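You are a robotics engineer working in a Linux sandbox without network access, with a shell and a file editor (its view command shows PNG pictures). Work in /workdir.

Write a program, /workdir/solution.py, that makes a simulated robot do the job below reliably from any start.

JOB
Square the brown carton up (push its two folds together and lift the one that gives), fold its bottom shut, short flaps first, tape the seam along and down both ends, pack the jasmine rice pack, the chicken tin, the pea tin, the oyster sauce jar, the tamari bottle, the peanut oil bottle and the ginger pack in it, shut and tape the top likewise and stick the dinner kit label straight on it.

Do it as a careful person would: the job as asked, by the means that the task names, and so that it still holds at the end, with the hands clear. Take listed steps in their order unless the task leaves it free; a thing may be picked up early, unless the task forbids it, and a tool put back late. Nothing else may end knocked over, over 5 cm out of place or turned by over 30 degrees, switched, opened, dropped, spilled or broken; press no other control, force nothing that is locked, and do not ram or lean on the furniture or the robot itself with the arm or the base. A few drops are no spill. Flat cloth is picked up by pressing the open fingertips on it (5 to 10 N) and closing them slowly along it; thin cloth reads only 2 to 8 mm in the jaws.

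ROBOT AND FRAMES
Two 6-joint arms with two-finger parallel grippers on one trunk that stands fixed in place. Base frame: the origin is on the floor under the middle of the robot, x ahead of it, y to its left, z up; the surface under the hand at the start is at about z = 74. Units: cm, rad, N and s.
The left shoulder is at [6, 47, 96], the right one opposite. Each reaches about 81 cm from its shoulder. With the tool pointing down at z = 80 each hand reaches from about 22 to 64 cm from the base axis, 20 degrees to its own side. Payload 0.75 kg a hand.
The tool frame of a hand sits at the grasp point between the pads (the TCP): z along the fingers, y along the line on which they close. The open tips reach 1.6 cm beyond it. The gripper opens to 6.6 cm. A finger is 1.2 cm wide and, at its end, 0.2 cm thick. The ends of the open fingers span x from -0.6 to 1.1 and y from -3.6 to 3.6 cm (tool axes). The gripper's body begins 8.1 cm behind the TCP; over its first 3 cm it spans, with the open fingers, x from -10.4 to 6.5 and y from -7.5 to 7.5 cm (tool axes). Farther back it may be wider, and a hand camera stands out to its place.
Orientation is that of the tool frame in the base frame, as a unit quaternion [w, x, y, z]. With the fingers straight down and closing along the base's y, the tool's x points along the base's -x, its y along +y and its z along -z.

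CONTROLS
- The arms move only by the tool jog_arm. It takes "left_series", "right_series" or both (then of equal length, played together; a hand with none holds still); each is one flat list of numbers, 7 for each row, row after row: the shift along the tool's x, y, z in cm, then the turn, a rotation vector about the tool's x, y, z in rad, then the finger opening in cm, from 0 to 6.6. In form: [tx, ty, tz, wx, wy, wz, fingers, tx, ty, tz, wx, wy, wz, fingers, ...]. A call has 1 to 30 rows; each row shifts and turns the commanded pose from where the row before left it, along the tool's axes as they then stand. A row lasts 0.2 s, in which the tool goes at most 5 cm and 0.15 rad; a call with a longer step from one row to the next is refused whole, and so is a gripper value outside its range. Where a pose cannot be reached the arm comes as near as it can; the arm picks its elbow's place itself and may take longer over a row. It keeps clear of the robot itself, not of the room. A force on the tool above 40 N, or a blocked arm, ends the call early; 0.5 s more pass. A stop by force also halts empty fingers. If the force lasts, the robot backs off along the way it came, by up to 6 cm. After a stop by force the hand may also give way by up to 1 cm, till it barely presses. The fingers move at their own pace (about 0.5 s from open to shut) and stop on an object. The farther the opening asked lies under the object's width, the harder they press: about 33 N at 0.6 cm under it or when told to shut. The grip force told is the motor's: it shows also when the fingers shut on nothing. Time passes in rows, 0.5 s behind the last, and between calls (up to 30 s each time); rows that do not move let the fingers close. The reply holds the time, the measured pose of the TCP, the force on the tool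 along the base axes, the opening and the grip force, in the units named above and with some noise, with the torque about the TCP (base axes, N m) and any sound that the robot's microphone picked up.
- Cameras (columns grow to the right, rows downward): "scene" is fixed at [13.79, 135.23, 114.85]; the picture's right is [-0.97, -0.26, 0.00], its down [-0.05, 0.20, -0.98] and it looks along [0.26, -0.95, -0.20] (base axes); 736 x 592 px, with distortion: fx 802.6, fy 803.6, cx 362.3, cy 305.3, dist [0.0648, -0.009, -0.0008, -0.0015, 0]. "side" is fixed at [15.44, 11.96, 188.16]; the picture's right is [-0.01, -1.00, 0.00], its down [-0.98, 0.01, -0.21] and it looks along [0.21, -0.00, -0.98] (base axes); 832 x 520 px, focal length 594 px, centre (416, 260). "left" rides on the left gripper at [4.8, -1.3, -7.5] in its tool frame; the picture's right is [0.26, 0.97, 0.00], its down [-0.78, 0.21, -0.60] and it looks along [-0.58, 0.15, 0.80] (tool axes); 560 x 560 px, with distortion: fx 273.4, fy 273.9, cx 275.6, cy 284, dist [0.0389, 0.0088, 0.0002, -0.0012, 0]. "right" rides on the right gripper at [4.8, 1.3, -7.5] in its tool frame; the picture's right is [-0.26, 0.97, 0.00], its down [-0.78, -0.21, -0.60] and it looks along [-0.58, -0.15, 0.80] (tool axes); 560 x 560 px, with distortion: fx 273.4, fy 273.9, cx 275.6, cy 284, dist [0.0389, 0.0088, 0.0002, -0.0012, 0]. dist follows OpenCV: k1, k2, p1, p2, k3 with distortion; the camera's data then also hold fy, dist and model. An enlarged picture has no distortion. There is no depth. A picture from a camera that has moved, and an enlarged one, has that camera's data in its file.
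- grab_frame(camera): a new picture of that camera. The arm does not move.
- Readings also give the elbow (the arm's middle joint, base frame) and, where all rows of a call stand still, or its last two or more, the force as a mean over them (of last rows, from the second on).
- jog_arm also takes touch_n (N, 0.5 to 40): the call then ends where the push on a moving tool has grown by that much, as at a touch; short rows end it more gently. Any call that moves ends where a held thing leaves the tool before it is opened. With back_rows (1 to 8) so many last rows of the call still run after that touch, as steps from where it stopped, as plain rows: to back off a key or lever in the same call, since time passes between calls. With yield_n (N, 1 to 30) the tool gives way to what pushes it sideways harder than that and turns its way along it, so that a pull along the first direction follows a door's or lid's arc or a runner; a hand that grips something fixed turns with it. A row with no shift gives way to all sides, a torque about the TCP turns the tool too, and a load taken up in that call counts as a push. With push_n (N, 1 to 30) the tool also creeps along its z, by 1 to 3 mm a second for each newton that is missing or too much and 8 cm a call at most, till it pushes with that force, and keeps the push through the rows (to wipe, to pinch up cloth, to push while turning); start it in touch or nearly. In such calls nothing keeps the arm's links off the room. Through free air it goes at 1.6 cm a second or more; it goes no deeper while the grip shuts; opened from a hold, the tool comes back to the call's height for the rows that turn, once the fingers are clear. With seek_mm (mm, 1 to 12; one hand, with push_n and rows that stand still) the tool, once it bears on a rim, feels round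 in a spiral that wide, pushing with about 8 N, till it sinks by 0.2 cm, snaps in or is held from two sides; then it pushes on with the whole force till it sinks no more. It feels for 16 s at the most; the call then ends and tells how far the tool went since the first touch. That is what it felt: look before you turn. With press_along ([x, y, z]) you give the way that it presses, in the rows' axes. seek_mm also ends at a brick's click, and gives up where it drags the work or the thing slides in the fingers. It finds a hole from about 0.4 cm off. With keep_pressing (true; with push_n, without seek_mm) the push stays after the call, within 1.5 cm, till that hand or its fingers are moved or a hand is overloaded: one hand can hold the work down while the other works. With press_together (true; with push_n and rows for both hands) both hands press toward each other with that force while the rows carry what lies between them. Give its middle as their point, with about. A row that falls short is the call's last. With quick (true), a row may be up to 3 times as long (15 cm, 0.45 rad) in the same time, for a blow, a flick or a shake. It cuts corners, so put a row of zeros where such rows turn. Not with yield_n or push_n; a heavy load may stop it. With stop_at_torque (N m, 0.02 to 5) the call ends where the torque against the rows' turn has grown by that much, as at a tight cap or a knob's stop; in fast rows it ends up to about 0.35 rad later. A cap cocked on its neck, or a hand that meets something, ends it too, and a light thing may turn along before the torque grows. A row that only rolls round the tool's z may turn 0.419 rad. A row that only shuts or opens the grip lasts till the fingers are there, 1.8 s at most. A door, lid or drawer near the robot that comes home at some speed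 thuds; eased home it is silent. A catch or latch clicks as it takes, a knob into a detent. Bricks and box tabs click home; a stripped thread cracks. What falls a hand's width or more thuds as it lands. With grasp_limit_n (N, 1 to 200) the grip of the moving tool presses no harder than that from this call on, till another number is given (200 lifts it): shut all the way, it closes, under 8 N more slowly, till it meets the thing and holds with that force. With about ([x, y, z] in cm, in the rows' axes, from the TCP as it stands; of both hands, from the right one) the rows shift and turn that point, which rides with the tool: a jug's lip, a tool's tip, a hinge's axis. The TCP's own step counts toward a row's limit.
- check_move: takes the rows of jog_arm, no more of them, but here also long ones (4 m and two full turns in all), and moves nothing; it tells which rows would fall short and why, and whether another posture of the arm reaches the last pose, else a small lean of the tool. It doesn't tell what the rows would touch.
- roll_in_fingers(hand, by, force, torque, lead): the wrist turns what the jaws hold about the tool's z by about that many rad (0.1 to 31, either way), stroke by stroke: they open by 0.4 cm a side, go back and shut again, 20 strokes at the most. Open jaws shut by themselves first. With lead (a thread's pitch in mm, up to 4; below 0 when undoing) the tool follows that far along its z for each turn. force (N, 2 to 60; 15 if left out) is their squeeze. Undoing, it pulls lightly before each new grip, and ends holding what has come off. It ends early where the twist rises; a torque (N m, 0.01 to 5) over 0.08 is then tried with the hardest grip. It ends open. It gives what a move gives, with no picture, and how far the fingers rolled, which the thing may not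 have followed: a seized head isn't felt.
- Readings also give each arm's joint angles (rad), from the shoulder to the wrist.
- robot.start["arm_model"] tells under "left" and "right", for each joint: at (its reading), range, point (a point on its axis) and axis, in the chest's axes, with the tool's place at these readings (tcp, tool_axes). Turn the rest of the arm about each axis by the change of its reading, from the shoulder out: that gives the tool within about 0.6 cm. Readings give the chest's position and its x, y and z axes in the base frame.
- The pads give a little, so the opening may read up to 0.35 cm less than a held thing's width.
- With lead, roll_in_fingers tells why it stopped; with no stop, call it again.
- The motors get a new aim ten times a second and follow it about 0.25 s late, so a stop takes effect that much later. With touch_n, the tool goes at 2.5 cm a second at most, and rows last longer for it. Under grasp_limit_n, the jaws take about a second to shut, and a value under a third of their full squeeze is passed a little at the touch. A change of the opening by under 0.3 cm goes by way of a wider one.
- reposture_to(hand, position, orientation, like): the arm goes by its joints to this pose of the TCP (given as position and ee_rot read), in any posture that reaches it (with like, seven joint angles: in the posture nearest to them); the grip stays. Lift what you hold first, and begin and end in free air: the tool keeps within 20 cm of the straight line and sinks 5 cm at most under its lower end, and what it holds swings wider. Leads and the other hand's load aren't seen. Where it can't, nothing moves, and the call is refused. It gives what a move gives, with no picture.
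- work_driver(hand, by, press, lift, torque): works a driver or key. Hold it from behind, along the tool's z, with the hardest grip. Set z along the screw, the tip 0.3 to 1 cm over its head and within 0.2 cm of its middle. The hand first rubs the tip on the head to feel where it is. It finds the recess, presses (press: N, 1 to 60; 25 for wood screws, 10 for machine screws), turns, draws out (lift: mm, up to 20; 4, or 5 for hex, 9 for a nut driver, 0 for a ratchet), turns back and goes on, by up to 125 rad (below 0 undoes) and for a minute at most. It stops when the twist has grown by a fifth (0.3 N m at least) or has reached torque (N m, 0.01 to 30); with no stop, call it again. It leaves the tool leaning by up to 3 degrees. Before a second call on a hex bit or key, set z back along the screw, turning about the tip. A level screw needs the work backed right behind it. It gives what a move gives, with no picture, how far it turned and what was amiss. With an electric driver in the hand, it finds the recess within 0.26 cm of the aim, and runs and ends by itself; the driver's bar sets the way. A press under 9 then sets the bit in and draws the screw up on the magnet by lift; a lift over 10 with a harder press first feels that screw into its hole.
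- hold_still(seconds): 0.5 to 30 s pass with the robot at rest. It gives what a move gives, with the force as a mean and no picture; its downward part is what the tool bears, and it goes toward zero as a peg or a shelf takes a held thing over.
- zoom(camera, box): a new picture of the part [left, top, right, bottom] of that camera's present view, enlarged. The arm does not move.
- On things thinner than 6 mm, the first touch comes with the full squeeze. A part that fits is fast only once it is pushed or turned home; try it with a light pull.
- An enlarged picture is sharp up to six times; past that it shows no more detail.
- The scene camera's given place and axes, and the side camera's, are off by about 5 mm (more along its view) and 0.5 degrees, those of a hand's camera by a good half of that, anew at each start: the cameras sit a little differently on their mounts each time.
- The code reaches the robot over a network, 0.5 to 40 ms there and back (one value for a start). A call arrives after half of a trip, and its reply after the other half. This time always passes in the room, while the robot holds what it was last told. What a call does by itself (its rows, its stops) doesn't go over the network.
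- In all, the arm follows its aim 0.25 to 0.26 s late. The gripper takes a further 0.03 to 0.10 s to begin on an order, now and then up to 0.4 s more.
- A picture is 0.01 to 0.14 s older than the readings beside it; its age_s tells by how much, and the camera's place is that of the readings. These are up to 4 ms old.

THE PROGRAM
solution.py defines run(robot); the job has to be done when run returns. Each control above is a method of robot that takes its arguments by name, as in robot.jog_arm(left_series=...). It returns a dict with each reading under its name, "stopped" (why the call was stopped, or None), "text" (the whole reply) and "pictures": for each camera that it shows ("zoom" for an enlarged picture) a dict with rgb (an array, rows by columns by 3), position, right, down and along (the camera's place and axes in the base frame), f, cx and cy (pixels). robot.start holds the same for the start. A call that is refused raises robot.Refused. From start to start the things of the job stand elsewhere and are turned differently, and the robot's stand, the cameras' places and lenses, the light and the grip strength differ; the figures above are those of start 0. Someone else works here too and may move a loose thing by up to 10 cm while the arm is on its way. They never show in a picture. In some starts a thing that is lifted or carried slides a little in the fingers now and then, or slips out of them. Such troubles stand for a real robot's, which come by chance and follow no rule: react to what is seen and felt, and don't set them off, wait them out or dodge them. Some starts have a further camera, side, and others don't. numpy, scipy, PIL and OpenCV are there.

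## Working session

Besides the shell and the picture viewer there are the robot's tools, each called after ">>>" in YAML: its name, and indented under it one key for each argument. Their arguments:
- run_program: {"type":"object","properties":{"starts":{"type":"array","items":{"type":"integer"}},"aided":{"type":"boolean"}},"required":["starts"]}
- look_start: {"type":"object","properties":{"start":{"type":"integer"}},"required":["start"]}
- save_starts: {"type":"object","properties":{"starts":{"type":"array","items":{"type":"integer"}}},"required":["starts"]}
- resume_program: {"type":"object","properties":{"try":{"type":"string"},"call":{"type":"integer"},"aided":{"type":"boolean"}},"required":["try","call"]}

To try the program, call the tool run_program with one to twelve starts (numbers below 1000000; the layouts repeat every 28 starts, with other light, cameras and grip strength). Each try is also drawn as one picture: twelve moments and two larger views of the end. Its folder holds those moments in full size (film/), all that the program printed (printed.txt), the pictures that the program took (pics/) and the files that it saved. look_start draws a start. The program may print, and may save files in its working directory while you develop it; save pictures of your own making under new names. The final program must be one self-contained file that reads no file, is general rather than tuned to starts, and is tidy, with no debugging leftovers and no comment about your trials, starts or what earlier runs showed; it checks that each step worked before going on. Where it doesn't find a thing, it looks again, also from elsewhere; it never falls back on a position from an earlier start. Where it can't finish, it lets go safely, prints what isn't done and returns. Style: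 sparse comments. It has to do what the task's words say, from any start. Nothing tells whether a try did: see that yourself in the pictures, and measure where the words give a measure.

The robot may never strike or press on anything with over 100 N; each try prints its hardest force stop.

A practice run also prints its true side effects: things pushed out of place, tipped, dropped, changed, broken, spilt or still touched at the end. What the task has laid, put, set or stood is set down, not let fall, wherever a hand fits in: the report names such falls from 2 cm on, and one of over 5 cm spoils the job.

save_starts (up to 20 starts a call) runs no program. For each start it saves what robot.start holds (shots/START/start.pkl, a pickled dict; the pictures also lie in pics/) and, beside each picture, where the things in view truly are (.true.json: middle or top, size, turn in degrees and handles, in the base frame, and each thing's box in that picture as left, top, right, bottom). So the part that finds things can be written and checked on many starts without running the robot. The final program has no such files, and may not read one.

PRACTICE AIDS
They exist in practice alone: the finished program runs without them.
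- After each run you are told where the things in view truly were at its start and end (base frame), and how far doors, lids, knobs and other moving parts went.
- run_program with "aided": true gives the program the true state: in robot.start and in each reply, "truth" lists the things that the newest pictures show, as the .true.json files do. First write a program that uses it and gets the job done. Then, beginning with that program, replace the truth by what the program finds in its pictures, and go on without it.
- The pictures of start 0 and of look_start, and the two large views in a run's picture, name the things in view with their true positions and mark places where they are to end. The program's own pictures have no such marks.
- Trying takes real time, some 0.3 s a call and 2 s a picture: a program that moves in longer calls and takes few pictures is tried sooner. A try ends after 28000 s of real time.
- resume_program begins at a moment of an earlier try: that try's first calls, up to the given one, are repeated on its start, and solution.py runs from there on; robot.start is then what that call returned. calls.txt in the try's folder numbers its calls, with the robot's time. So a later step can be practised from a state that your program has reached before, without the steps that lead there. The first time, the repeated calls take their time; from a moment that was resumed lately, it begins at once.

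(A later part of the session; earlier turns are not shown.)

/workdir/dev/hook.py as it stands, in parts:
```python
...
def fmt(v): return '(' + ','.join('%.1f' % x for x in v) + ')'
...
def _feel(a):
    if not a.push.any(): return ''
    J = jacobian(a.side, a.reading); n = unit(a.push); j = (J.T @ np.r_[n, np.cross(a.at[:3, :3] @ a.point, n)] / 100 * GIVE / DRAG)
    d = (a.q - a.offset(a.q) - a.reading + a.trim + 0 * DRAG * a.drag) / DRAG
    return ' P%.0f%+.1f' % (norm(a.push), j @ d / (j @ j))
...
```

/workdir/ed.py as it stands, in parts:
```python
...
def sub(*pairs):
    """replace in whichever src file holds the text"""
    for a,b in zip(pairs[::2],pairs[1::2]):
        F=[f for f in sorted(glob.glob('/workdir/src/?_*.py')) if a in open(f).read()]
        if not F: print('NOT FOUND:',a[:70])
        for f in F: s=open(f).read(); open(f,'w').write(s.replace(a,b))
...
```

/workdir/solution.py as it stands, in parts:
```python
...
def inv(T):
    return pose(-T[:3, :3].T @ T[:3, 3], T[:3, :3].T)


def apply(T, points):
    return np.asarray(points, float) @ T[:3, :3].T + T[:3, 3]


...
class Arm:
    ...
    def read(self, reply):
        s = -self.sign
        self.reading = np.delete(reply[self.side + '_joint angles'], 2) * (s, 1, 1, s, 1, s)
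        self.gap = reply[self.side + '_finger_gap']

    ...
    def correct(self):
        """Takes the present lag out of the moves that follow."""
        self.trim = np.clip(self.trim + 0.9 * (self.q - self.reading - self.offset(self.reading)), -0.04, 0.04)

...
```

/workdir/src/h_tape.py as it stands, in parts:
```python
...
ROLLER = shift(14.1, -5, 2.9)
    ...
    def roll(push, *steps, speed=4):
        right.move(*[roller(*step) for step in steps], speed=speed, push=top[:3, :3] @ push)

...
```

```bash
cd /workdir; cat src/h_tape.py src/i_run.py; cat build.py dev/hook.py rep.sh show.sh
```

```text
# ---- Tape and label ----

GUN_GRASP = pose((-4.5, -1.7, 3.2), aim(-Z, X))
ROLLER = shift(14.1, -5, 2.9)


def approach(cell, arm, thing, way):
    """Brings a hand to the head of a way that depends on a thing's frame, and sees that the thing is still there."""
    for _ in range(4):
        arm.grip = OPEN
        arm.reach(*way(thing.frame))
        if cell.sight(thing, arm) < 2:
            arm.reach(*way(thing.frame))
            return way(thing.frame)
    raise Trouble(f'the {thing.name} does not stay in its place')


def gun_way(arm, frame):
    """The way down to the gun's handle, turned a little where the wrist needs that."""
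    ways = [[frame @ shift(x, 0, z) @ GUN_GRASP @ turn(Z, skew) for x, z in ((4, 20), (4, 11), (0, 0))] for skew in (0, 4, -4, 8, -8, 12, -12)]
    return max(ways, key=lambda way: min(0.06, arm.entry(way)[0]))


def gauge_gun(cell):
    """Measures how the gun hangs in the fingers."""
    def hold(v):
        return shift(0, 0, 0.7) @ nudge(v) @ shift(0, 0, -0.7) @ arm.hold

    arm = cell.right
    picture = cell.picture(arm)
    values, support, _ = fit([picture], lambda v: gun_shape(arm.at @ hold(v)), [0] * 6, (0.3, 0.1, 0.3, 1.5, 6, 3), (14, 7, 3, 1.5))
    require(support > 0.3, 'the tape gun hangs badly')
    arm.hold = hold(values)
    arm.point = (arm.hold @ ROLLER)[:3, 3]


def take_gun(cell):
    arm, gun = cell.right, cell.gun
    high, _, grasp = approach(cell, arm, gun, lambda frame: gun_way(arm, frame))
    cell.gun_rest = gun.frame if cell.gun_rest is None or apart(cell.gun_rest, gun.frame)[0] > 4 else cell.gun_rest
    arm.grip = 4.5
    arm.move(shift(0, 0, 5) @ grasp, grasp, speed=12)
    arm.correct()
    arm.clasp(2.2, gun.name)
    arm.move(high, speed=8)
    # Its weight turns the gun in the fingers until the handle meets the hand.
    gun.frame = arm.goal @ shift(0, 0, 0.7) @ turn(Y, -38) @ shift(0, 0, -0.7) @ inv(GUN_GRASP)
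    arm.carry(gun, 3)


def return_gun(cell):
    arm = cell.right
    way = gun_way(arm, cell.gun_rest)
    arm.reach(*way)
    arm.move(way[1], speed=8)
    arm.carry()
    cell.gun.frame = cell.gun_rest
    arm.move(way[2], speed=8)
    arm.fingers(4.5)
    arm.move(way[0])


def tape(cell):
    """Rolls the tape up the far wall, along the seam and down the near wall, while the left hand steadies the carton."""
    def roller(x, z, angle):
        return top @ pose((x, 0, z), np.column_stack([-Z, X, -Y])) @ turn(Z, angle) @ inv(right.hold @ ROLLER)

    def roll(push, *steps, speed=4):
        right.move(*[roller(*step) for step in steps], speed=speed, push=top[:3, :3] @ push)

    left, right, top = cell.left, cell.right, cell.carton.top
    take_gun(cell)
    right.reach(roller(15.5, -3, -5), roller(10.7, 1.7, 0), roller(-13.5, 1, 10), roller(-12, -5.5, 65))
    gauge_gun(cell)
    roll(0 * X, (15, -4.5, -7), (12.5, -4.5, -7))
    roll(-4 * X, (11.5, -4.5, -9))
    roll(-4 * X, (11.5, -2.5, -9))
    roll(-4 * X, (11.5, -0.5, -9))
    roll(-2.5 * X - 3 * Z, (11.5, 1, -4))
    roll(-7 * Z, (10.5, 1.5, 0))
    roll(-7 * Z, (5, 1.5, 0))
    roll(-7 * Z, (0, 1.5, 0))
    left.move(shift(0, 0, 3) @ left.goal, shift(0, 14, 5) @ left.goal)
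    roll(-7 * Z, (-5, 1.5, 5))
    steady = top @ tip((3, 5.5, 0.4), lean(45, 0.5 * X - Y), Y - 0.5 * X)
    left.reach(shift(2, 5, 3) @ steady, steady)
    left.move(shift(0, 0, 3) @ steady, steady, speed=7)
    left.move(steady, push=-8 * Z)
    roll(-7 * Z, (-10.5, 1.5, 5))
    roll(1.5 * X - 2 * Z, (-12.3, 1.1, 10))
    roll(0 * X, (-13.5, 0.8, 10), (-14, 0, 62), (-13, -1.2, 62))
    roll(6 * X, (-12.4, -1.2, 65))
    roll(6 * X, (-12.4, -3.5, 65))
    roll(6 * X, (-12.4, -5.5, 65))
    roll(0 * X, (-14, -6, 55), (-16, -6, 30), (-17, -6, 15), (-18, 3, 15), speed=6)
    right.slide(2, -18, 6)
    return_gun(cell)
    left.move(shift(0, 0, 3) @ left.goal, shift(0, 10, 6) @ left.goal)
    left.park()
    cell.measure(right, 2, 1)
    tape_gaps(cell)


def tape_gaps(cell):
    """The share of the seam and of each end that shows no tape."""
    top, gaps = cell.carton.top, []
    strips = [[(x, 0, 0.3) for x in range(-10, 11)]] + [[(11.5 * s, 0, -z) for z in np.arange(0.8, 5, 0.5)] for s in (1, -1)]
    for strip, arm, facing in zip(strips, (cell.right, cell.right, cell.left), (Z, top[:3, 0], -top[:3, 0])):
        lines = [apply(top, np.array(strip) + y * Y) for y in (-1.2, 1.2, -4.5, 4.5)]
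        picture = cell.look(arm, np.vstack(lines), (24, 32), facing=facing)
        depth = [picture.hsv(picture.pick(picture.rgb, picture.project(line)))[:, 1] for line in lines]
        gaps.append(np.mean(depth[:2], 0) - np.mean(depth[2:], 0))
    return gaps


def peel_label(cell):
    def way(frame):
        ways = [[frame @ tip((x - 5.7, 0, z + 7.5), lean(tilt, X), camera) for x, z in steps]
                for tilt in (50, 44, 56, 38) for camera in (Y, -Y)]
        return max(ways, key=lambda way: min(0.1, arm.entry(way)[0]))

    arm = cell.right
    steps = ((-4, 9), (-3, 3), (-2.2, -0.3), (2.3, -0.7), (2.1, 1), (0, 5), (-6, 14))
    poses = approach(cell, arm, cell.feeder, way)
    arm.grip = 3.6
    arm.move(*poses[1:3])
    arm.correct()
    arm.move(poses[3], speed=4)
    arm.move(poses[4], speed=3)
    arm.fingers(0)
    arm.move(*poses[5:], speed=5)


def label(cell):
    def laying(*steps):
        return [middle @ tip((x, 0, z), lean(55, X), camera) for x, z in steps]

    def pressing(x, z):
        return middle @ tip((x, 0, z), lean(40, 0.5 * X - Y), -X)

    left, right = cell.left, cell.right
    middle = cell.carton.top @ shift(0, -4, 0.1)
    left.park()
    peel_label(cell)
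    camera = Y * np.sign(right.goal[1, 0])
    right.slide(0, 0, 5)
    right.reach(*laying((-5, 15), (-2, 6.5), (-4, 0.6), (-11, 5)))
    right.move(*laying((-2, 8.5)))
    right.move(*laying((-1.7, 6.5), (-3.2, 4), (-3.8, 1.5)), speed=4)
    left.grip = 0
    left.reach(shift(0, 4, 0) @ pressing(3, 7), pressing(3, -0.8))
    left.move(pressing(3, 3), pressing(3, -0.8), speed=6)
    right.move(*laying((-3.9, 0.6)), speed=3)
    right.grip = 1.2
    right.move(*laying((-3.6, 1)), speed=2)
    right.move(*laying((-8, 1), (-11, 5)), speed=3)
    right.park()
    left.move(pressing(3, 2), speed=6)
    for x in (0, -2.5, -5, 5):
        left.move(pressing(x, 2), pressing(x, -0.8), speed=6)
        left.move(pressing(x, 2), speed=6)
    left.park()
# ---- The job ----

def steps(cell):
    yield 'find everything', survey
    yield 'make room', make_room
    yield 'lay the carton ready', slide_to_bed
    yield 'open the carton', open_up
    yield 'stand it up', stand_up
    yield 'square it', square
    yield 'fold the bottom', shut_bottom
    yield 'tape the bottom', tape
    yield 'turn the carton over', turn_over
    yield 'spread the top flaps', spread_flaps
    for thing in cell.groceries:
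        yield f'pack the {thing.name}', lambda cell, thing=thing: pack(cell, thing)
    yield 'fold the top', shut_top
    yield 'tape the top', tape
    yield 'stick the label on', label


def let_go(cell):
    """Puts back what the hands hold and takes them clear."""
    for arm in cell.arms[::-1]:
        if arm.held is cell.gun:
            arm.slide(0, 0, 8, speed=8)
            return_gun(cell)
        elif arm.held in cell.groceries:
            arm.move(arm.within_reach(shift(0, 0, max(0, 97 - arm.goal[2, 3])) @ arm.goal), speed=10)
            place(arm, arm.source, 5)
        elif clearance(arm.parts(arm.q), cell.loose()) < 2:
            arm.carry()
            arm.fingers(arm.gap + 1)
            arm.move(arm.within_reach(shift(0, 0, 4) @ arm.goal @ shift(0, 0, -5)), speed=8)
        arm.park()


def attempt(cell, step):
    for remaining in range(3, -1, -1):
        try:
            return step(cell)
        except (Trouble, cell.robot.Refused) as trouble:
            print(trouble)
            if not remaining or step in (stand_up, square, shut_bottom, tape, turn_over, spread_flaps, shut_top, label):
                raise
            let_go(cell)


def run(robot):
    cell = Cell(robot)
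    for name, step in steps(cell):
        step(cell)
"""python3 build.py [final | STOP [try/mark ...]]"""
import glob,sys
def source(): return '\n\n'.join(open(f).read().rstrip('\n')+'\n' for f in sorted(glob.glob('/workdir/src/?_*.py')))
if __name__=='__main__':
    s=source(); open('/workdir/dev/prog.py','w').write(s); a=sys.argv[1:] or ['99']
    if a[0]!='final':
        first=s[:s.index('# ---- Looking')].count('\n'); R={int(m.split('start')[1].split('/')[0]):m for m in a[1:]}
        s+=f'\n_FIRST, _LAST, STOP, RESUME = {first}, {s.count(chr(10))+1}, {a[0]}, {R}\n'+open('/workdir/dev/hook.py').read()+open('/workdir/dev/extra.py').read()
    compile(s,'s','exec'); open('/workdir/solution.py','w').write(s)


# ======== development harness ========
import pickle, os, sys, time, traceback
np.set_printoptions(precision=1, suppress=True, linewidth=250)
_LOG = open('log.txt', 'w'); _CALLS = open('moves.txt', 'w')
def log(*a): print(*a, file=_LOG, flush=True); print(*a, file=_CALLS, flush=True)
def fmt(v): return '(' + ','.join('%.1f' % x for x in v) + ')'
class _Robot:
    def __init__(s, robot): s.r = robot; s.start = robot.start; s.Refused = robot.Refused; s.n = 0; s.truth = {}; s.now = {}; s.last = robot.start; s.see(robot.start)
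    def see(s, r): s.now = {t['name']: t for t in r.get('truth') or []}; s.truth.update(s.now)
    def __getattr__(s, name):
        def call(**k):
            s.n += 1; r = getattr(s.r, name)(**k); s.see(r)
            if name in ('jog_arm', 'hold_still'): s.last = r
            if r['stopped']: log('   !!', s.n, r['stopped'])
            extra = {a: b for a, b in r.items() if a not in ('stopped', 'text', 'time', 'chest position', 'chest axes', 'pictures', 'truth', 'taken', 'stops so far') and 'stopped' not in a and not a.startswith(('left_', 'right_'))}
            extra = {a: b for a, b in extra.items() if 'joints allow' not in a}
            if extra and name != 'zoom': (log if set(extra) - {'heard'} or 'thud' in str(extra) else lambda *a: print(*a, file=_CALLS))('   --', s.n, extra)
            return r
        return call
def _where(): return ' '.join(f'{f.name}:{f.lineno}' for f in traceback.extract_stack()[:-2] if f.filename == __file__ and f.lineno > _FIRST and f.lineno < _LAST and f.name not in ('run', '<lambda>', 'attempt'))
def _state():
    o = []
    for n, t in R.now.items():
        if 'now' in t and 'carton' in n: o.append('S=%.0f' % (180 - t['now'] if 'back' in n else t['now']) if 'wall' in n else ''.join(w[0] for w in n.split()[2:4]) + '=%.0f' % t['now'] if abs(t['now']) > 1.5 else '')
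    t = R.now.get('brown carton')
    return ' '.join(sorted(set(o))) + (f" C{fmt(t['centre'])} y{t['yaw']:g} t{t['tilt']:g}" if t else '')
def _wrap(owner, name):
    def deco(f):
        old = getattr(owner, name) if owner else globals()[name]
        new = lambda *a, **k: f(old, *a, **k)
        setattr(owner, name, new) if owner else globals().__setitem__(name, new)
    return deco
@_wrap(Hands, 'play')
def _(old, c, tracks, *a, **k):
    try: return old(c, tracks, *a, **k)
    finally:
        print(R.n, R.last['time'], _where(), *[f"| {a.side[0]} {fmt(a.at[:3,3])} e{fmt(a.lag)} F{np.round(R.last[a.side+'_contact_force']).astype(int).tolist()} g{a.gap}{_feel(a)}" for a in tracks], _state(), file=_CALLS, flush=True)
        for a, t in tracks.items():
            if np.abs(t[-1] - a.reading).max() > 1.5 and not R.last['stopped']: log('   branch', R.n, t[-1], a.reading)
class _P(pickle.Pickler):
    def persistent_id(s, o): return o.__name__ if isinstance(o, type) and globals().get(o.__name__) is o else 'R' if o is R else None
class _U(pickle.Unpickler):
    def persistent_load(s, n): return globals()[n]
def _dump(name, o): _P(open(name + '.pk', 'wb')).dump(o)
def _pstate(p): return {**vars(p), 'rgb': cv2.imencode('.jpg', p.rgb[..., ::-1], [1, 97])[1], 'clear': cv2.imencode('.png', p.clear)[1]}
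def _pset(p, d): vars(p).update(d, rgb=np.ascontiguousarray(cv2.imdecode(d['rgb'], 1)[..., ::-1]), clear=cv2.imdecode(d['clear'], 0))
Picture.__getstate__, Picture.__setstate__ = _pstate, _pset
_SEEN = []; _FITS = []
@_wrap(Cell, 'picture')
def _(old, c, *a, **k):
    p = old(c, *a, **k); p.n = R.n; p.truth = dict(R.now); p.where = _where(); _SEEN[:] = [p]; _dump(f'p{R.n:04d}', p); return p
@_wrap(None, 'fit')
def _(old, *a, **k):
    r = old(*a, **k); _FITS[:] = [r]; return r
_Q = [0]
@_wrap(None, 'refine')
def _(old, *a, **k):
    r = old(*a, **k); _Q[0] = r[1]; return r
def _draw(name, parts):
    p = _SEEN[0]; im = p.rgb[..., ::-1].copy()
    for u in Outline(p, parts, 2).pixels: cv2.circle(im, tuple(np.rint(u).astype(int).tolist()), 1, (0, 255, 0), -1)
    cv2.putText(im, f'{START} {R.n} {name}', (5, 25), 0, .8, (0, 255, 255), 2); cv2.imwrite(f'v_{R.n:04d}_{name}.jpg', im)
def _off(th):
    n = {'tape gun': 'red tape gun', 'label feeder': 'dinner kit label'}.get(th.name, th.name); t = R.truth.get(n)
    if not t or th.frame is None: return f'{th.name[:4]} ?'
    c = th.frame @ shift(0, 0, 0 if 'label' in n else 2.9 if 'gun' in n else th.height / 2)
    return f"{th.name[:4]}{fmt(c[:2,3]-t['centre'][:2])}" + ('' if th.round else '%.0f' % wrap(bearing(th.frame[:3, 0]) - t['yaw'] - 90 * ('label' in n), 180)) + (f" TILT{t['tilt']}" if t['tilt'] > 3 else '')
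def _coff(c):
    t = R.now.get('brown carton')
    return f"at{fmt(c.carton.frame[:2,3])} y{c.carton.yaw:.0f} S{c.carton.corner:.0f} {c.carton.upper.round().astype(int).tolist()} " + (f"err{fmt(c.carton.wall(LEFT)[:3,3]-t['centre'])}{wrap(c.carton.yaw-t['yaw'],180):.0f}" if t else '')
@_wrap(Cell, 'measure')
def _(old, c, *a, **k):
    try: return old(c, *a, **k)
    finally: log('  measure', R.n, 'sup %.2f/%d' % _FITS[0][1:] if _FITS else '', _coff(c), '|', _state().split(' C(')[0]); _SEEN and _draw('carton', c.carton.parts())
@_wrap(Cell, 'sight')
def _(old, c, th, *a, **k):
    r = old(c, th, *a, **k); (log if r > 1 else lambda *a: print(*a, file=_CALLS))('  sight', R.n, 'q%.2f moved %.1f' % (_Q[0], r), _off(th)); _draw(th.name[:4].strip(), th.parts()); return r
@_wrap(Cell, 'calibrate')
def _(old, c):
    try: return old(c)
    finally: log('  calibrate sup %.2f' % _FITS[0][1], fmt(c.left.errors[:6]), fmt(c.right.errors[:6]), c.carton and _coff(c))
@_wrap(None, 'gauge_gun')
def _(old, c, *a, **k):
    try: return old(c, *a, **k)
    finally:
        t = R.now.get('red tape gun'); G = c.right.at @ c.right.hold; _draw('gun', gun_shape(G))
        log('  gun', R.n, fmt(_FITS[0][0]), 'sup %.2f/%d' % _FITS[0][1:], t and (fmt(apply(inv(G), t['centre']) - (0, 0, 2.9)), fmt(apply(inv(G), t['handles'][0]) - (-9.35, -1.7, 2.9))))
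@_wrap(None, 'place')
def _(old, *a, **k):
    th = next(x for x in a if isinstance(x, Arm)).held; r = old(*a, **k); log('  placed', R.n, fmt(th.frame[:2, 3]), _off(th)); return r
@_wrap(None, 'let_go')
def _(old, c, *a, **k):
    e = sys.exc_info()[1]; e and log('  RETRY', R.n, str(e)[:90], [(x.name, x.lineno) for x in traceback.extract_tb(e.__traceback__) if _FIRST < x.lineno < _LAST][1:]); e and snap('retry', (42, 10, 85), 35); return old(c, *a, **k)
@_wrap(None, 'tape_gaps')
def _(old, c, *a, **k):
    r = old(c, *a, **k); log('  tape', *[''.join(str(int(np.clip(x * 30, 0, 9))) for x in g) for g in r], c.heard.count('rip')); c.heard = ''; return r
def _feel(a):
    if not a.push.any(): return ''
    J = jacobian(a.side, a.reading); n = unit(a.push); j = (J.T @ np.r_[n, np.cross(a.at[:3, :3] @ a.point, n)] / 100 * GIVE / DRAG)
    d = (a.q - a.offset(a.q) - a.reading + a.trim + 0 * DRAG * a.drag) / DRAG
    return ' P%.0f%+.1f' % (norm(a.push), j @ d / (j @ j))
def snap(name, at=None, size=22, cam='scene'):
    p = R.r.start['pictures'].get(cam) or _CAMS[cam]; d = np.array(at) - p['position']; z = d @ p['along']; u = p['cx'] + p['f'] * (d @ p['right']) / z; v = p['cy'] + p['f'] * (d @ p['down']) / z; s = p['f'] * size / z; H, W = p['rgb'].shape[:2]
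    im = R.zoom(camera=cam, box=[max(0, u - s), max(0, v - s * H / W), min(W, u + s), min(H, v + s * H / W)])['pictures']['zoom']['rgb'][..., ::-1].copy()
    cv2.putText(im, f'{START} {R.n} {name}', (5, 25), 0, .8, (0, 255, 255), 2); cv2.imwrite(f'v_{R.n:04d}_{name}.jpg', im)
START = int(os.getcwd().split('start')[-1]) if 'start' in os.getcwd() else -1
def run(robot):
    global R, _CAMS
    R = _Robot(robot); first = 0; t0 = time.time(); _CAMS = robot.start.get('pictures')
    if robot.start['time'] > 0: first, R.n, R.truth, _CAMS, cell = _U(open(f'/workdir/runs/{RESUME[START]}.pk', 'rb')).load()
    else: cell = Cell(R)
    for o, fresh in zip([cell, *cell.arms], (lambda c: [c, *c.arms])(Cell(R))): vars(o).update({k: v for k, v in vars(fresh).items() if k not in vars(o)})
    for k, (name, step) in list(enumerate(steps(cell)))[first:STOP]:
        try: attempt(cell, step)
        except Exception as e:
            log('FAIL', k, name, repr(e), [(x.name, x.lineno) for x in traceback.extract_tb(e.__traceback__) if x.lineno < _LAST][-5:]); snap('fail', (42, 0, 85), 35); return
        cell.wait(.5); _dump(f'm{k+1}', (k + 1, R.n, R.truth, _CAMS, cell)); log(f'# m{k+1} call {R.n} t {R.last["time"]:.0f} real {time.time()-t0:.0f} {name}')
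        if k == 0:
            log('  front', cell.front, 'edge', cell.edge, *map(_off, cell.things))
            pickle.dump({'edge': cell.edge, 'front': cell.front, **{t.name: t.frame for t in cell.things}}, open(f'/workdir/data/lay{START%28}.pkl', 'wb'))
    cell.look(cell.left, apply(cell.carton.top, [(x, y, 0) for x in (-11, 11) for y in (-8, 8)])); _draw('end', cell.carton.parts()[:1]); cell.left.park(); log('DONE')
#!/bin/bash
# rep.sh NNN [pattern]
for d in $(ls -d /workdir/runs/$1_* | sort -t t -k3 -n); do echo "== ${d##*/} $(grep '^# m' $d/log.txt | tail -1)"; grep -E "${2:-RETRY|FAIL|DONE|  tape |moved|branch|thud}" $d/log.txt | sed 's/; the commanded pose.*one//; s/ (the readings are from after the stop)//' | cut -c1-230; done
#!/bin/bash
# show.sh [cols] [scale] [dir]
d=${3:-$(ls -d /workdir/runs/* | tail -1)}; echo $d; cat $d/log.txt | cut -c1-260; rm -f /workdir/v/a.jpg; ls $d/v_*.jpg >/dev/null 2>&1 && python3 /workdir/mont.py /workdir/v/a.jpg ${1:-3} ${2:-0.7} $d/v_*.jpg
```

```bash
cd /workdir; for s in 0 4; do echo == $s; sed -n '/^# m7/,$p' runs/064_start$s/moves.txt | cut -c1-220; done
```

```text
== 0
# m7 call 243 t 400 real 623 fold the bottom
244 402.6 tape:1534 take_gun:1501 approach:1473 | r (44.5,-36.0,97.2) e(0.1,-0.1,0.0) F[-9, -3, -2] g6.6 S=92 bb=90 fb=90 lb=91 rb=92 C(44.1,1.0,87.7) y158 t90
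  sight 246 q0.82 moved 0.4 tape(-0.7,-0.3)-1
247 404.4 tape:1534 take_gun:1501 approach:1475 | r (44.5,-36.4,97.2) e(0.2,-0.2,0.0) F[4, 1, 2] g6.6 S=92 bb=90 fb=90 lb=91 rb=92 C(44.1,1.0,87.7) y158 t90
248 406.7 tape:1534 take_gun:1504 | r (40.4,-37.7,77.2) e(-0.1,-0.4,0.0) F[2, 1, 4] g4.52 S=92 bb=90 fb=90 rb=92 C(44.1,1.0,87.7) y158 t90
249 407.9 tape:1534 take_gun:1506 | r (40.3,-37.7,77.1) e(-0.1,-0.4,-0.1) F[-7, -4, 7] g2.2 S=92 bb=90 fb=90 rb=92 C(44.1,1.1,87.7) y158 t90
250 411.1 tape:1534 take_gun:1507 | r (44.2,-36.6,96.4) e(-0.1,-0.4,-0.8) F[1, 0, -9] g2.18 S=92 bb=90 fb=90 rb=92 C(44.1,1.1,87.7) y158 t90
252 420.0 tape:1535 | r (58.8,-14.7,110.0) e(0.2,-0.0,1.1) F[-14, -5, -8] g2.18 S=92 bb=90 fb=90 rb=92 C(44.1,1.1,87.7) y158 t90
  gun 254 (0.5,0.0,0.1,-1.0,-9.1,2.9) sup 0.55/47 ('(0.7,0.4,-0.3)', '(0.8,-0.0,0.7)')
255 422.8 tape:1537 roll:1531 | r (57.1,-13.4,106.9) e(0.4,-0.1,-0.7) F[20, 8, 1] g2.18 S=92 bb=90 fb=90 rb=92 C(44.1,1.1,87.7) y158 t90
256 423.5 tape:1538 roll:1531 | r (55.9,-13.2,107.0) e(-0.5,0.0,-0.5) F[14, 2, -4] g2.32 P4-0.6 S=92 bb=90 fb=90 rb=92 C(44.1,1.1,87.7) y158 t90
   -- 257 {'heard': 'rip'}
257 424.6 tape:1539 roll:1531 | r (55.7,-13.2,109.9) e(-0.7,-0.0,0.5) F[-13, -10, -14] g2.31 P4-0.9 S=92 bb=90 fb=90 rb=92 C(44.0,1.0,87.8) y158 t90
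258 425.7 tape:1540 roll:1531 | r (55.7,-13.2,111.9) e(-0.7,-0.0,0.4) F[-8, -9, -10] g2.31 P4-0.9 S=92 bb=90 fb=90 rb=92 C(44.0,1.0,87.8) y158 t90
259 427.1 tape:1541 roll:1531 | r (54.9,-12.5,111.4) e(0.1,0.1,-2.1) F[22, 10, 3] g2.26 P4-1.7 S=92 bb=90 fb=90 rb=92 C(44.0,1.0,87.8) y158 t90
260 428.5 tape:1542 roll:1531 | r (53.6,-12.1,110.6) e(0.9,-0.5,-3.6) F[19, 10, 3] g2.21 P7-10.3 S=92 bb=90 fb=90 rb=92 C(44.0,1.0,87.8) y158 t90
261 430.4 tape:1543 roll:1531 | r (50.2,-11.6,111.0) e(2.5,-2.2,-3.2) F[25, 5, 0] g2.32 P7-11.3 S=92 bb=90 fb=90 rb=92 C(43.7,0.6,87.8) y156 t90
262 432.5 tape:1544 roll:1531 | r (46.0,-9.9,111.4) e(3.0,-2.5,-2.8) F[23, 2, 0] g2.86 P7-8.7 S=92 bb=90 fb=90 rb=92 C(42.9,-0.8,87.6) y148 t90
263 434.1 tape:1545 | l (34.1,11.0,99.6) e(-0.1,0.1,-0.3) F[6, -7, -1] g6.6 S=89 bb=53 fb=49 lb=88 rb=92 C(38.7,10.8,87.6) y132 t90
264 436.5 tape:1546 roll:1531 | r (37.3,-4.9,111.3) e(0.4,-0.2,-3.1) F[9, 11, 1] g2.14 P7-6.4 S=89 bb=53 fb=49 lb=88 rb=92 C(38.1,11.3,87.7) y130 t90
   -- 265 {'heard': 'snap'}
265 437.8 tape:1548 | l (46.7,3.7,97.8) e(-0.2,0.2,-0.1) F[-9, 6, -1] g6.6 S=88 bb=53 fb=52 lb=89 rb=92 C(48.3,10.4,87.6) y110 t90
266 439.5 tape:1549 | l (45.1,-1.4,95.2) e(0.2,0.0,0.2) F[3, -1, 6] g6.6 S=88 bb=53 fb=54 lb=89 rb=92 C(46.5,8.3,87.6) y103 t90
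267 440.6 tape:1550 | l (45.0,-1.3,94.8) e(0.1,0.2,-0.1) F[3, -5, 19] g6.61 P8+1.0 S=88 bb=53 fb=52 lb=89 rb=92 C(46.3,8.2,87.6) y102 t90
268 442.6 tape:1551 roll:1531 | r (32.2,-2.8,111.3) e(0.4,-0.3,-3.1) F[7, 10, 0] g2.14 P7-7.5 S=88 bb=53 fb=53 lb=89 rb=92 C(46.5,8.2,87.6) y100 t90
269 444.1 tape:1552 roll:1531 | r (29.3,-1.2,112.9) e(0.7,-0.1,-1.2) F[3, 9, -2] g2.14 P2-2.5 S=88 bb=53 fb=53 lb=89 rb=92 C(46.5,8.2,87.6) y100 t90
270 450.0 tape:1553 roll:1531 | r (14.0,5.3,104.6) e(0.2,-0.1,0.5) F[-1, 4, -1] g2.14 S=88 bb=53 fb=53 lb=89 rb=92 C(46.5,8.2,87.6) y100 t90
271 450.9 tape:1554 roll:1531 | r (15.0,4.3,104.1) e(1.3,-1.1,0.9) F[-2, 1, 0] g2.14 P6-6.4 S=88 bb=53 fb=53 lb=89 rb=92 C(46.5,8.2,87.6) y100 t90
272 452.1 tape:1555 roll:1531 | r (15.1,4.4,101.8) e(1.3,-1.0,0.9) F[-1, 2, -1] g2.14 P6-7.0 S=88 bb=53 fb=53 lb=89 rb=92 C(46.5,8.2,87.6) y100 t90
273 453.2 tape:1556 roll:1531 | r (15.2,4.4,99.7) e(1.4,-1.0,0.8) F[-1, 1, -1] g2.14 P6-6.7 S=88 bb=53 fb=53 lb=89 rb=92 C(46.5,8.2,87.6) y100 t90
274 457.5 tape:1557 roll:1531 | r (22.1,1.8,116.2) e(0.2,-0.1,0.3) F[-1, -11, -11] g2.14 S=88 bb=53 fb=53 lb=89 rb=92 C(46.5,8.2,87.6) y100 t90
275 459.4 tape:1558 | r (24.0,-16.0,121.9) e(0.1,0.1,0.0) F[2, 7, 1] g2.14 S=88 bb=53 fb=53 lb=89 rb=92 C(46.5,8.2,87.6) y100 t90
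277 467.2 tape:1559 return_gun:1516 | r (44.3,-36.4,97.5) e(0.0,-0.1,0.3) F[0, 1, -2] g2.14 S=88 bb=53 fb=53 lb=89 rb=92 C(46.5,8.2,87.6) y100 t90
278 468.9 tape:1559 return_gun:1517 | r (44.7,-36.4,88.8) e(0.4,-0.2,0.6) F[1, 0, 5] g2.18 S=88 bb=53 fb=53 lb=89 rb=92 C(46.5,8.2,87.6) y100 t90
279 471.0 tape:1559 return_gun:1520 | r (40.6,-37.6,77.2) e(0.1,-0.3,-0.0) F[3, 1, 2] g2.17 S=88 bb=53 fb=53 lb=89 rb=92 C(46.5,8.2,87.6) y100 t90
280 472.0 tape:1559 return_gun:1521 | r (40.3,-37.6,77.0) e(-0.1,-0.3,-0.2) F[-2, -1, 3] g4.47 S=88 bb=53 fb=53 lb=89 rb=92 C(46.4,8.2,87.6) y100 t90
281 473.7 tape:1559 return_gun:1522 | r (44.4,-36.4,97.0) e(0.1,-0.1,-0.2) F[0, 0, -5] g4.47  S=88 bb=53 fb=53 lb=89 rb=92 C(46.4,8.2,87.6) y100 t90
282 475.0 tape:1560 | l (45.0,8.5,100.3) e(0.1,-0.0,-0.6) F[10, -8, 0] g6.6 S=88 bb=53 fb=46 lb=88 rb=92 C(47.2,10.8,87.6) y104 t90
283 478.6 tape:1561 | l (33.8,42.1,107.5) e(-0.0,0.1,-0.1) F[7, -3, 3] g6.6 S=88 bb=53 fb=46 rb=92 C(47.2,10.8,87.6) y104 t90
284 481.5 tape:1562 measure:1015 look:919 | r (36.3,-11.2,111.2) e(0.1,-0.2,-0.0) F[-7, -9, -7] g6.58 S=88 bb=53 fb=46 lb=88 rb=92 C(47.2,10.8,87.6) y104 t90
287 484.7 tape:1562 measure:1015 look:919 | r (46.9,-23.1,104.5) e(0.0,-0.1,-0.1) F[1, 1, 3] g6.58  S=88 lb=88 rb=92 C(47.2,10.8,87.6) y104 t90
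290 490.6 tape:1562 measure:1015 look:919 | r (25.3,-5.2,105.3) e(0.2,0.0,-0.3) F[3, 9, 1] g6.58 S=88 bb=53 fb=46 lb=88 rb=92 C(47.2,10.8,87.6) y104 t90
  measure 292 sup 0.29/285 at(40.0,-6.3) y-24 S89 [90, 90, 90, 90] err(-3.8,-9.7,0.0)52 | S=88 bb=53 fb=46 lb=88 rb=92
FAIL 7 tape the bottom Trouble('the carton does not look as it should') [('attempt', 1666), ('tape', 1562), ('measure', 1024)]
== 4
# m7 call 203 t 351 real 565 fold the bottom
205 360.5 tape:1534 take_gun:1501 approach:1473 | r (45.4,-30.0,97.1) e(-0.0,-0.1,-0.1) F[-10, -4, -3] g6.55 S=92 bb=90 fb=90 lb=91 rb=93 C(44.1,0.6,87.7) y161 t90
  sight 207 q0.84 moved 0.2 tape(-0.6,0.3)0
208 362.4 tape:1534 take_gun:1501 approach:1475 | r (45.4,-30.1,97.1) e(0.1,-0.1,-0.1) F[6, 3, 3] g6.55 S=92 bb=90 fb=90 lb=91 rb=93 C(44.1,0.6,87.7) y161 t90
209 364.8 tape:1534 take_gun:1504 | r (41.2,-30.9,77.1) e(-0.1,-0.2,-0.1) F[2, 0, 3] g4.46 S=92 bb=90 fb=90 rb=93 C(44.1,0.6,87.7) y161 t90
210 366.1 tape:1534 take_gun:1506 | r (41.1,-30.9,77.1) e(-0.2,-0.1,-0.1) F[-3, -1, 6] g2.15 S=92 bb=90 fb=90 rb=93 C(44.1,0.6,87.7) y161 t90
211 369.2 tape:1534 take_gun:1507 | r (45.3,-30.3,96.4) e(0.1,-0.3,-0.8) F[0, 1, -10] g2.15 S=92 bb=90 fb=90 rb=93 C(44.1,0.6,87.7) y161 t90
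212 374.4 tape:1535 | r (59.0,-15.2,110.2) e(0.0,-0.2,1.3) F[-1, 0, -2] g2.15 S=92 bb=90 fb=90 rb=93 C(44.1,0.6,87.7) y161 t90
  gun 214 (0.4,0.1,-0.2,-0.7,7.7,0.0) sup 0.50/43 ('(0.7,0.7,0.7)', '(0.7,0.6,0.3)')
215 377.2 tape:1537 roll:1531 | r (57.6,-14.3,107.2) e(0.6,-0.4,-0.2) F[18, 4, -1] g2.15 S=92 bb=90 fb=90 rb=93 C(44.1,0.6,87.7) y161 t90
216 378.0 tape:1538 roll:1531 | r (56.5,-13.8,107.1) e(-0.2,-0.1,0.0) F[18, 3, -2] g2.32 P4-0.5 S=92 bb=90 fb=90 rb=93 C(44.0,0.6,87.7) y161 t90
217 379.1 tape:1539 roll:1531 | r (56.3,-13.5,108.8) e(-0.3,0.2,-0.3) F[5, -2, -10] g2.35 P4-0.9 S=92 bb=90 fb=90 rb=93 C(44.0,0.5,87.7) y161 t90
218 380.2 tape:1540 roll:1531 | r (56.3,-13.6,110.9) e(-0.4,0.2,-0.2) F[5, -1, -10] g2.35 P4-0.8 S=92 bb=90 fb=90 rb=93 C(44.0,0.5,87.7) y160 t90
219 381.6 tape:1541 roll:1531 | r (55.1,-12.9,111.4) e(-0.1,0.2,-1.7) F[18, 5, -1] g2.34 P4-0.9 S=92 bb=90 fb=90 rb=93 C(44.0,0.5,87.7) y160 t90
220 382.9 tape:1542 roll:1531 | r (53.8,-12.6,110.6) e(0.7,-0.5,-3.2) F[16, 5, -1] g2.24 P7-8.0 S=92 bb=90 fb=90 rb=93 C(44.0,0.5,87.7) y160 t90
221 384.8 tape:1543 roll:1531 | r (49.7,-11.3,110.9) e(1.7,-1.3,-3.0) F[20, 3, -2] g2.46 P7-12.0 S=92 bb=90 fb=90 rb=93 C(43.7,0.2,87.8) y159 t90
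222 386.8 tape:1544 roll:1531 | r (45.6,-9.8,111.4) e(2.2,-1.8,-2.5) F[22, 2, -2] g2.88 P7-10.1 S=92 bb=90 fb=90 rb=93 C(43.3,-0.5,87.7) y156 t90
223 388.3 tape:1545 | l (34.3,10.3,99.8) e(-0.1,-0.1,-0.1) F[6, -8, 0] g6.61 S=89 bb=53 fb=48 lb=88 rb=92 C(36.9,12.3,87.6) y141 t90
224 390.6 tape:1546 roll:1531 | r (37.5,-5.4,111.1) e(0.2,-0.1,-3.0) F[8, 8, -2] g2.18 P7-6.1 S=89 bb=53 fb=48 lb=88 rb=92 C(36.8,12.5,87.6) y139 t90
225 392.0 tape:1548 | l (46.9,3.1,98.2) e(-0.2,0.1,0.3) F[-9, 8, -2] g6.61  S=88 bb=53 fb=49 lb=89 C(37.7,12.3,87.6) y136 t90
226 393.7 tape:1549 | l (44.8,-2.2,95.5) e(-0.3,-0.2,0.6) F[3, -2, 6] g6.61  S=88 bb=53 fb=70 lb=89 C(38.0,11.6,87.6) y132 t90
227 394.9 tape:1550 | l (44.5,-1.6,92.6) e(-0.7,0.4,-2.3) F[5, -4, 9] g6.58 P8-3.7  S=89 bb=53 fb=90 lb=90 C(37.6,12.4,87.6) y133 t90
228 396.8 tape:1551 roll:1531 | r (32.7,-3.4,111.3) e(0.5,-0.3,-2.9) F[8, 8, -1] g2.18 P7-5.3  S=88 bb=53 fb=84 lb=90 C(37.7,14.0,87.6) y125 t90
229 398.3 tape:1552 roll:1531 | r (29.7,-1.8,113.0) e(0.7,-0.1,-0.8) F[7, 9, -1] g2.18 P2-2.7  S=88 bb=53 fb=83 lb=90 C(38.9,14.7,87.6) y117 t90
230 404.1 tape:1553 roll:1531 | r (14.4,4.5,104.4) e(0.1,-0.1,0.4) F[-1, 1, 0] g2.18  S=88 bb=53 fb=61 lb=89 C(39.2,15.6,87.7) y110 t90
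231 405.0 tape:1554 roll:1531 | r (15.7,3.6,103.9) e(1.4,-1.0,0.7) F[0, 1, -1] g2.18 P6-6.3  S=88 bb=53 fb=62 lb=89 C(39.2,15.6,87.7) y110 t90
232 406.1 tape:1555 roll:1531 | r (15.8,3.7,101.6) e(1.5,-1.0,0.7) F[-1, 2, 0] g2.18 P6-7.4  S=88 bb=53 lb=89 C(39.2,15.7,87.7) y110 t90
233 407.3 tape:1556 roll:1531 | r (15.8,3.6,100.2) e(1.5,-1.0,1.3) F[-1, -1, 2] g2.18 P6-9.9  S=88 bb=53 lb=89 C(39.2,15.7,87.7) y110 t90
234 411.6 tape:1557 roll:1531 | r (22.2,1.4,115.7) e(-0.1,0.1,0.1) F[0, 0, -10] g2.18  S=88 fb=54 lb=89 C(38.7,16.4,87.9) y108 t91
235 413.5 tape:1558 | r (24.2,-16.7,122.1) e(-0.0,0.1,0.4) F[3, 7, 2] g2.18  S=88 fb=54 lb=89 C(38.7,16.4,87.9) y108 t92
237 422.6 tape:1559 return_gun:1516 | r (45.5,-29.9,97.4) e(0.2,0.1,0.2) F[2, 0, 0] g2.18  S=88 fb=54 lb=89 C(38.6,16.4,87.9) y108 t92
238 424.3 tape:1559 return_gun:1517 | r (45.3,-29.5,89.3) e(-0.0,0.5,1.1) F[-10, 0, 15] g2.19  S=88 fb=53 lb=89 C(38.5,16.5,88.0) y108 t92
239 426.4 tape:1559 return_gun:1520 | r (41.3,-30.9,77.0) e(-0.1,-0.1,-0.2) F[3, 1, 3] g2.18  S=88 fb=53 lb=89 C(38.5,16.5,88.0) y108 t92
240 427.4 tape:1559 return_gun:1521 | r (41.2,-30.9,76.8) e(-0.2,-0.2,-0.4) F[2, 1, 2] g4.47  S=88 fb=53 lb=89 C(38.5,16.5,88.0) y108 t92
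241 429.1 tape:1559 return_gun:1522 | r (45.1,-30.0,96.9) e(-0.1,0.0,-0.3) F[-1, 0, -5] g4.47  S=88 fb=54 lb=89 C(38.5,16.5,88.0) y108 t92
242 430.4 tape:1560 | l (45.1,7.8,100.6) e(-0.1,-0.2,-0.3) F[10, -7, 0] g6.58 S=88 bb=53 fb=53 lb=89 rb=92 C(39.1,16.2,87.6) y108 t90
243 434.0 tape:1561 | l (33.6,41.9,107.6) e(-0.3,-0.1,0.0) F[7, -3, 2] g6.58 S=88 bb=53 fb=53 rb=92 C(39.1,16.2,87.6) y108 t90
244 438.7 tape:1562 measure:1015 look:919 | r (43.1,-22.5,106.3) e(0.0,-0.2,-0.3) F[-1, -1, -6] g6.58 S=88 bb=53 fb=53 rb=92 C(39.1,16.2,87.6) y108 t90
247 441.7 tape:1562 measure:1015 look:919 | r (33.3,-11.0,110.6) e(0.0,-0.3,-0.1) F[-3, -4, -6] g6.58 S=88 bb=53 fb=53 lb=89 rb=92 C(39.1,16.2,87.6) y108 t90
250 446.1 tape:1562 measure:1015 look:919 | r (18.7,-5.0,117.2) e(0.0,-0.1,-0.3) F[-1, -1, -6] g6.58  S=88 bb=53 fb=53 lb=89 rb=92 C(39.1,16.2,87.6) y108 t90
  measure 252 sup 0.11/359 at(40.2,-6.8) y-23 S92 [90, 90, 90, 90] err(4.1,-15.4,0.0)49 |  S=88 bb=53 fb=53 lb=89 rb=92
FAIL 7 tape the bottom Trouble('the carton does not look as it should') [('attempt', 1666), ('tape', 1562), ('measure', 1024)]
```

```bash
cd /workdir; cat ed.py; python3 - <<'E'
from ed import *
sub('src/h_tape.py','''    roll(-4 * X, (11.5, -4.5, -9))
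    roll(-4 * X, (11.5, -2.5, -9))
    roll(-4 * X, (11.5, -0.5, -9))
    roll(-2.5 * X - 3 * Z, (11.5, 1, -4))
    roll(-7 * Z, (10.5, 1.5, 0))
''','''    roll(-6 * X, (11.5, -4.5, -9))
    roll(-6 * X, (11.5, -2.5, -9))
    roll(-6 * X, (11.5, -0.8, -9))
    roll(-1 * X, (12.5, -0.4, -7))
    roll(0 * X, (12.5, 2.6, -6), (10.3, 2.6, 0))
    right.correct()
    roll(-7 * Z, (10.3, 1.5, 0))
''')
E
python3 - <<'E'
s=open('/workdir/dev/hook.py').read()
s=s.replace('''def _feel(a):
    if not a.push.any(): return \'\'
''','''def _feel(a):
    c = a.hands
    return (' R' + fmt(apply(inv(c.carton.top), (a.at @ a.hold @ ROLLER)[:3, 3])) if a.held is c.gun else '') + _feel2(a)
def _feel2(a):
    if not a.push.any(): return \'\'
''')
open('/workdir/dev/hook.py','w').write(s)
E
python3 build.py 8 064_start0/m7 064_start4/m7 064_start2/m7 064_start5/m7 064_start21/m7 064_start14/m7; grep -n "_feel" solution.py | cut -c1-80
```

```text
import glob
def sub(*pairs):
    """replace in whichever src file holds the text"""
    for a,b in zip(pairs[::2],pairs[1::2]):
        F=[f for f in sorted(glob.glob('/workdir/src/?_*.py')) if a in open(f).read()]
        if not F: print('NOT FOUND:',a[:70])
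        for f in F: s=open(f).read(); open(f,'w').write(s.replace(a,b))
def put(text):
    """replace a whole def/class by name (same indentation)"""
    import re
    text=text.strip('\n')+'\n'; head=re.match(r'( *)(def|class) \w+[(:]',text); ind=head.group(1)
    for f in sorted(glob.glob('/workdir/src/?_*.py')):
        s=open(f).read(); m=re.search('^'+re.escape(head.group(0)),s,re.M)
        if m:
            e=re.compile(r'\n+(?= {0,%d}\S)|\n*\Z'%len(ind)).search(s,m.end())
            open(f,'w').write(s[:m.start()]+text.rstrip('\n')+s[e.start():]); return
    print('NOT FOUND:',head.group(0))
NOT FOUND: src/h_tape.py
1718:        print(R.n, R.last['time'], _where(), *[f"| {a.side[0]} {fmt(a.at[:3
1778:def _feel(a):
1780:    return (' R' + fmt(apply(inv(c.carton.top), (a.at @ a.hold @ ROLLER)[:3
1781:def _feel2(a):
```

```bash
cd /workdir; python3 - <<'E'
from ed import *
sub('''    roll(-4 * X, (11.5, -4.5, -9))
    roll(-4 * X, (11.5, -2.5, -9))
    roll(-4 * X, (11.5, -0.5, -9))
    roll(-2.5 * X - 3 * Z, (11.5, 1, -4))
    roll(-7 * Z, (10.5, 1.5, 0))
''','''    roll(-6 * X, (11.5, -4.5, -9))
    roll(-6 * X, (11.5, -2.5, -9))
    roll(-6 * X, (11.5, -0.8, -9))
    roll(-1 * X, (12.5, -0.4, -7))
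    roll(0 * X, (12.5, 2.6, -6), (10.3, 2.6, 0))
    right.correct()
    roll(-7 * Z, (10.3, 1.5, 0))
''')
E
python3 build.py 8 064_start0/m7 064_start4/m7 064_start2/m7 064_start5/m7 064_start21/m7 064_start14/m7
```

```text
(no output)
```

>>> resume_program:
  try: "064_start4"
  call: 203
  aided: true

```text
start 4: the program ran to its end; ended at 461 s after 58 calls; force stops 0; side effects: none; picture: runs/065_start4/film.png
truly, at the start (base frame, cm): brown carton middle [44.7, 13.0, 74.2], turned -90.0 degrees; jasmine rice pack middle [61.6, 50.4, 78.4], turned -43.0 degrees; brown carton inside top [39.7, 13.0, 82.3], turned -90.0 degrees; chicken tin middle [53.0, 29.6, 77.0], turned -158.0 degrees; pea tin middle [35.5, 29.0, 77.7], turned -3.0 degrees; oyster sauce jar middle [32.7, 40.2, 77.3], turned 85.0 degrees; tamari bottle middle [63.8, 40.1, 78.5], turned 74.0 degrees; peanut oil bottle middle [62.8, 27.7, 78.0], turned 22.0 degrees; ginger pack middle [29.8, 46.9, 77.0], turned 35.0 degrees; dinner kit label middle [66.7, -26.0, 81.5], turned -90.0 degrees; brown carton back bottom flap middle [35.1, -3.0, 75.1], turned to 0.0 degrees (shut 90.0, open 0.0); brown carton right bottom flap middle [35.5, -6.0, 74.5], turned to -0.0 degrees (shut 90.0, open 0.0); brown carton front bottom flap middle [35.1, 13.0, 74.2], turned to 0.0 degrees (shut 90.0, open 0.0); brown carton left bottom flap middle [35.5, 16.0, 74.8], turned to 0.0 degrees (shut 90.0, open 0.0); brown carton back wall middle [44.7, -3.0, 75.1], turned to 178.0 degrees (shut 90.0, open 0.0); brown carton right wall middle [44.7, -6.0, 74.5], turned to 2.0 degrees (shut 90.0, open 0.0)
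truly, at the end (base frame, cm): brown carton middle [43.6, 1.1, 87.6], turned 161.0 degrees; jasmine rice pack middle [61.6, 50.4, 78.4], turned -43.0 degrees; brown carton inside top [40.9, -6.6, 92.6], turned 161.0 degrees; chicken tin middle [33.9, 53.8, 77.0], turned -129.0 degrees; pea tin middle [42.7, 53.8, 77.7], turned 36.0 degrees; oyster sauce jar middle [32.7, 40.2, 77.3], turned 85.0 degrees; tamari bottle middle [63.8, 40.1, 78.5], turned 74.0 degrees; peanut oil bottle middle [50.3, 54.0, 78.0], turned 54.0 degrees; ginger pack middle [29.8, 46.9, 77.0], turned 35.0 degrees; dinner kit label middle [66.7, -26.0, 81.5], turned -90.0 degrees; brown carton left bottom flap middle [47.8, -9.2, 92.8], turned to 90.6 degrees (shut 90.0, open 0.0); brown carton left wall middle [51.7, -10.4, 87.6], turned to 92.0 degrees (shut 90.0, open 0.0); brown carton back bottom flap middle [40.1, -10.7, 93.2], turned to 90.1 degrees (shut 90.0, open 0.0); brown carton back wall middle [38.7, -14.5, 87.6], turned to 88.0 degrees (shut 90.0, open 0.0); brown carton front bottom flap middle [42.2, -2.7, 93.2], turned to 90.4 degrees (shut 90.0, open 0.0); red tape gun middle [46.9, -28.8, 76.9], turned 10.0 degrees
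truly, parts that move: brown carton back bottom flap turns from 90 (shut) to 0 (open) degrees: 0 at the start, -7.1 to 90.4 on the way, 90.1 at the end; brown carton right bottom flap turns from 90 (shut) to 0 (open) degrees: -0 at the start, -1.8 to 152.9 on the way, 92.6 at the end; brown carton front bottom flap turns from 90 (shut) to 0 (open) degrees: 0 at the start, 0 to 90.4 on the way, 90.4 at the end; brown carton left bottom flap turns from 90 (shut) to 0 (open) degrees: 0 at the start, -3.7 to 140.1 on the way, 90.6 at the end; brown carton back wall turns from 90 (shut) to 0 (open) degrees: 178 at the start, 87.7 to 178 on the way, 88 at the end; brown carton right wall turns from 90 (shut) to 0 (open) degrees: 2 at the start, 2 to 135 on the way, 92 at the end; brown carton left wall turns from 90 (shut) to 0 (open) degrees: 2 at the start, 2 to 135 on the way, 92 at the end; brown carton left top flap turns from 90 (shut) to 0 (open) degrees: 0 at the start, -0.5 to 0 on the way, -0.5 at the end
```

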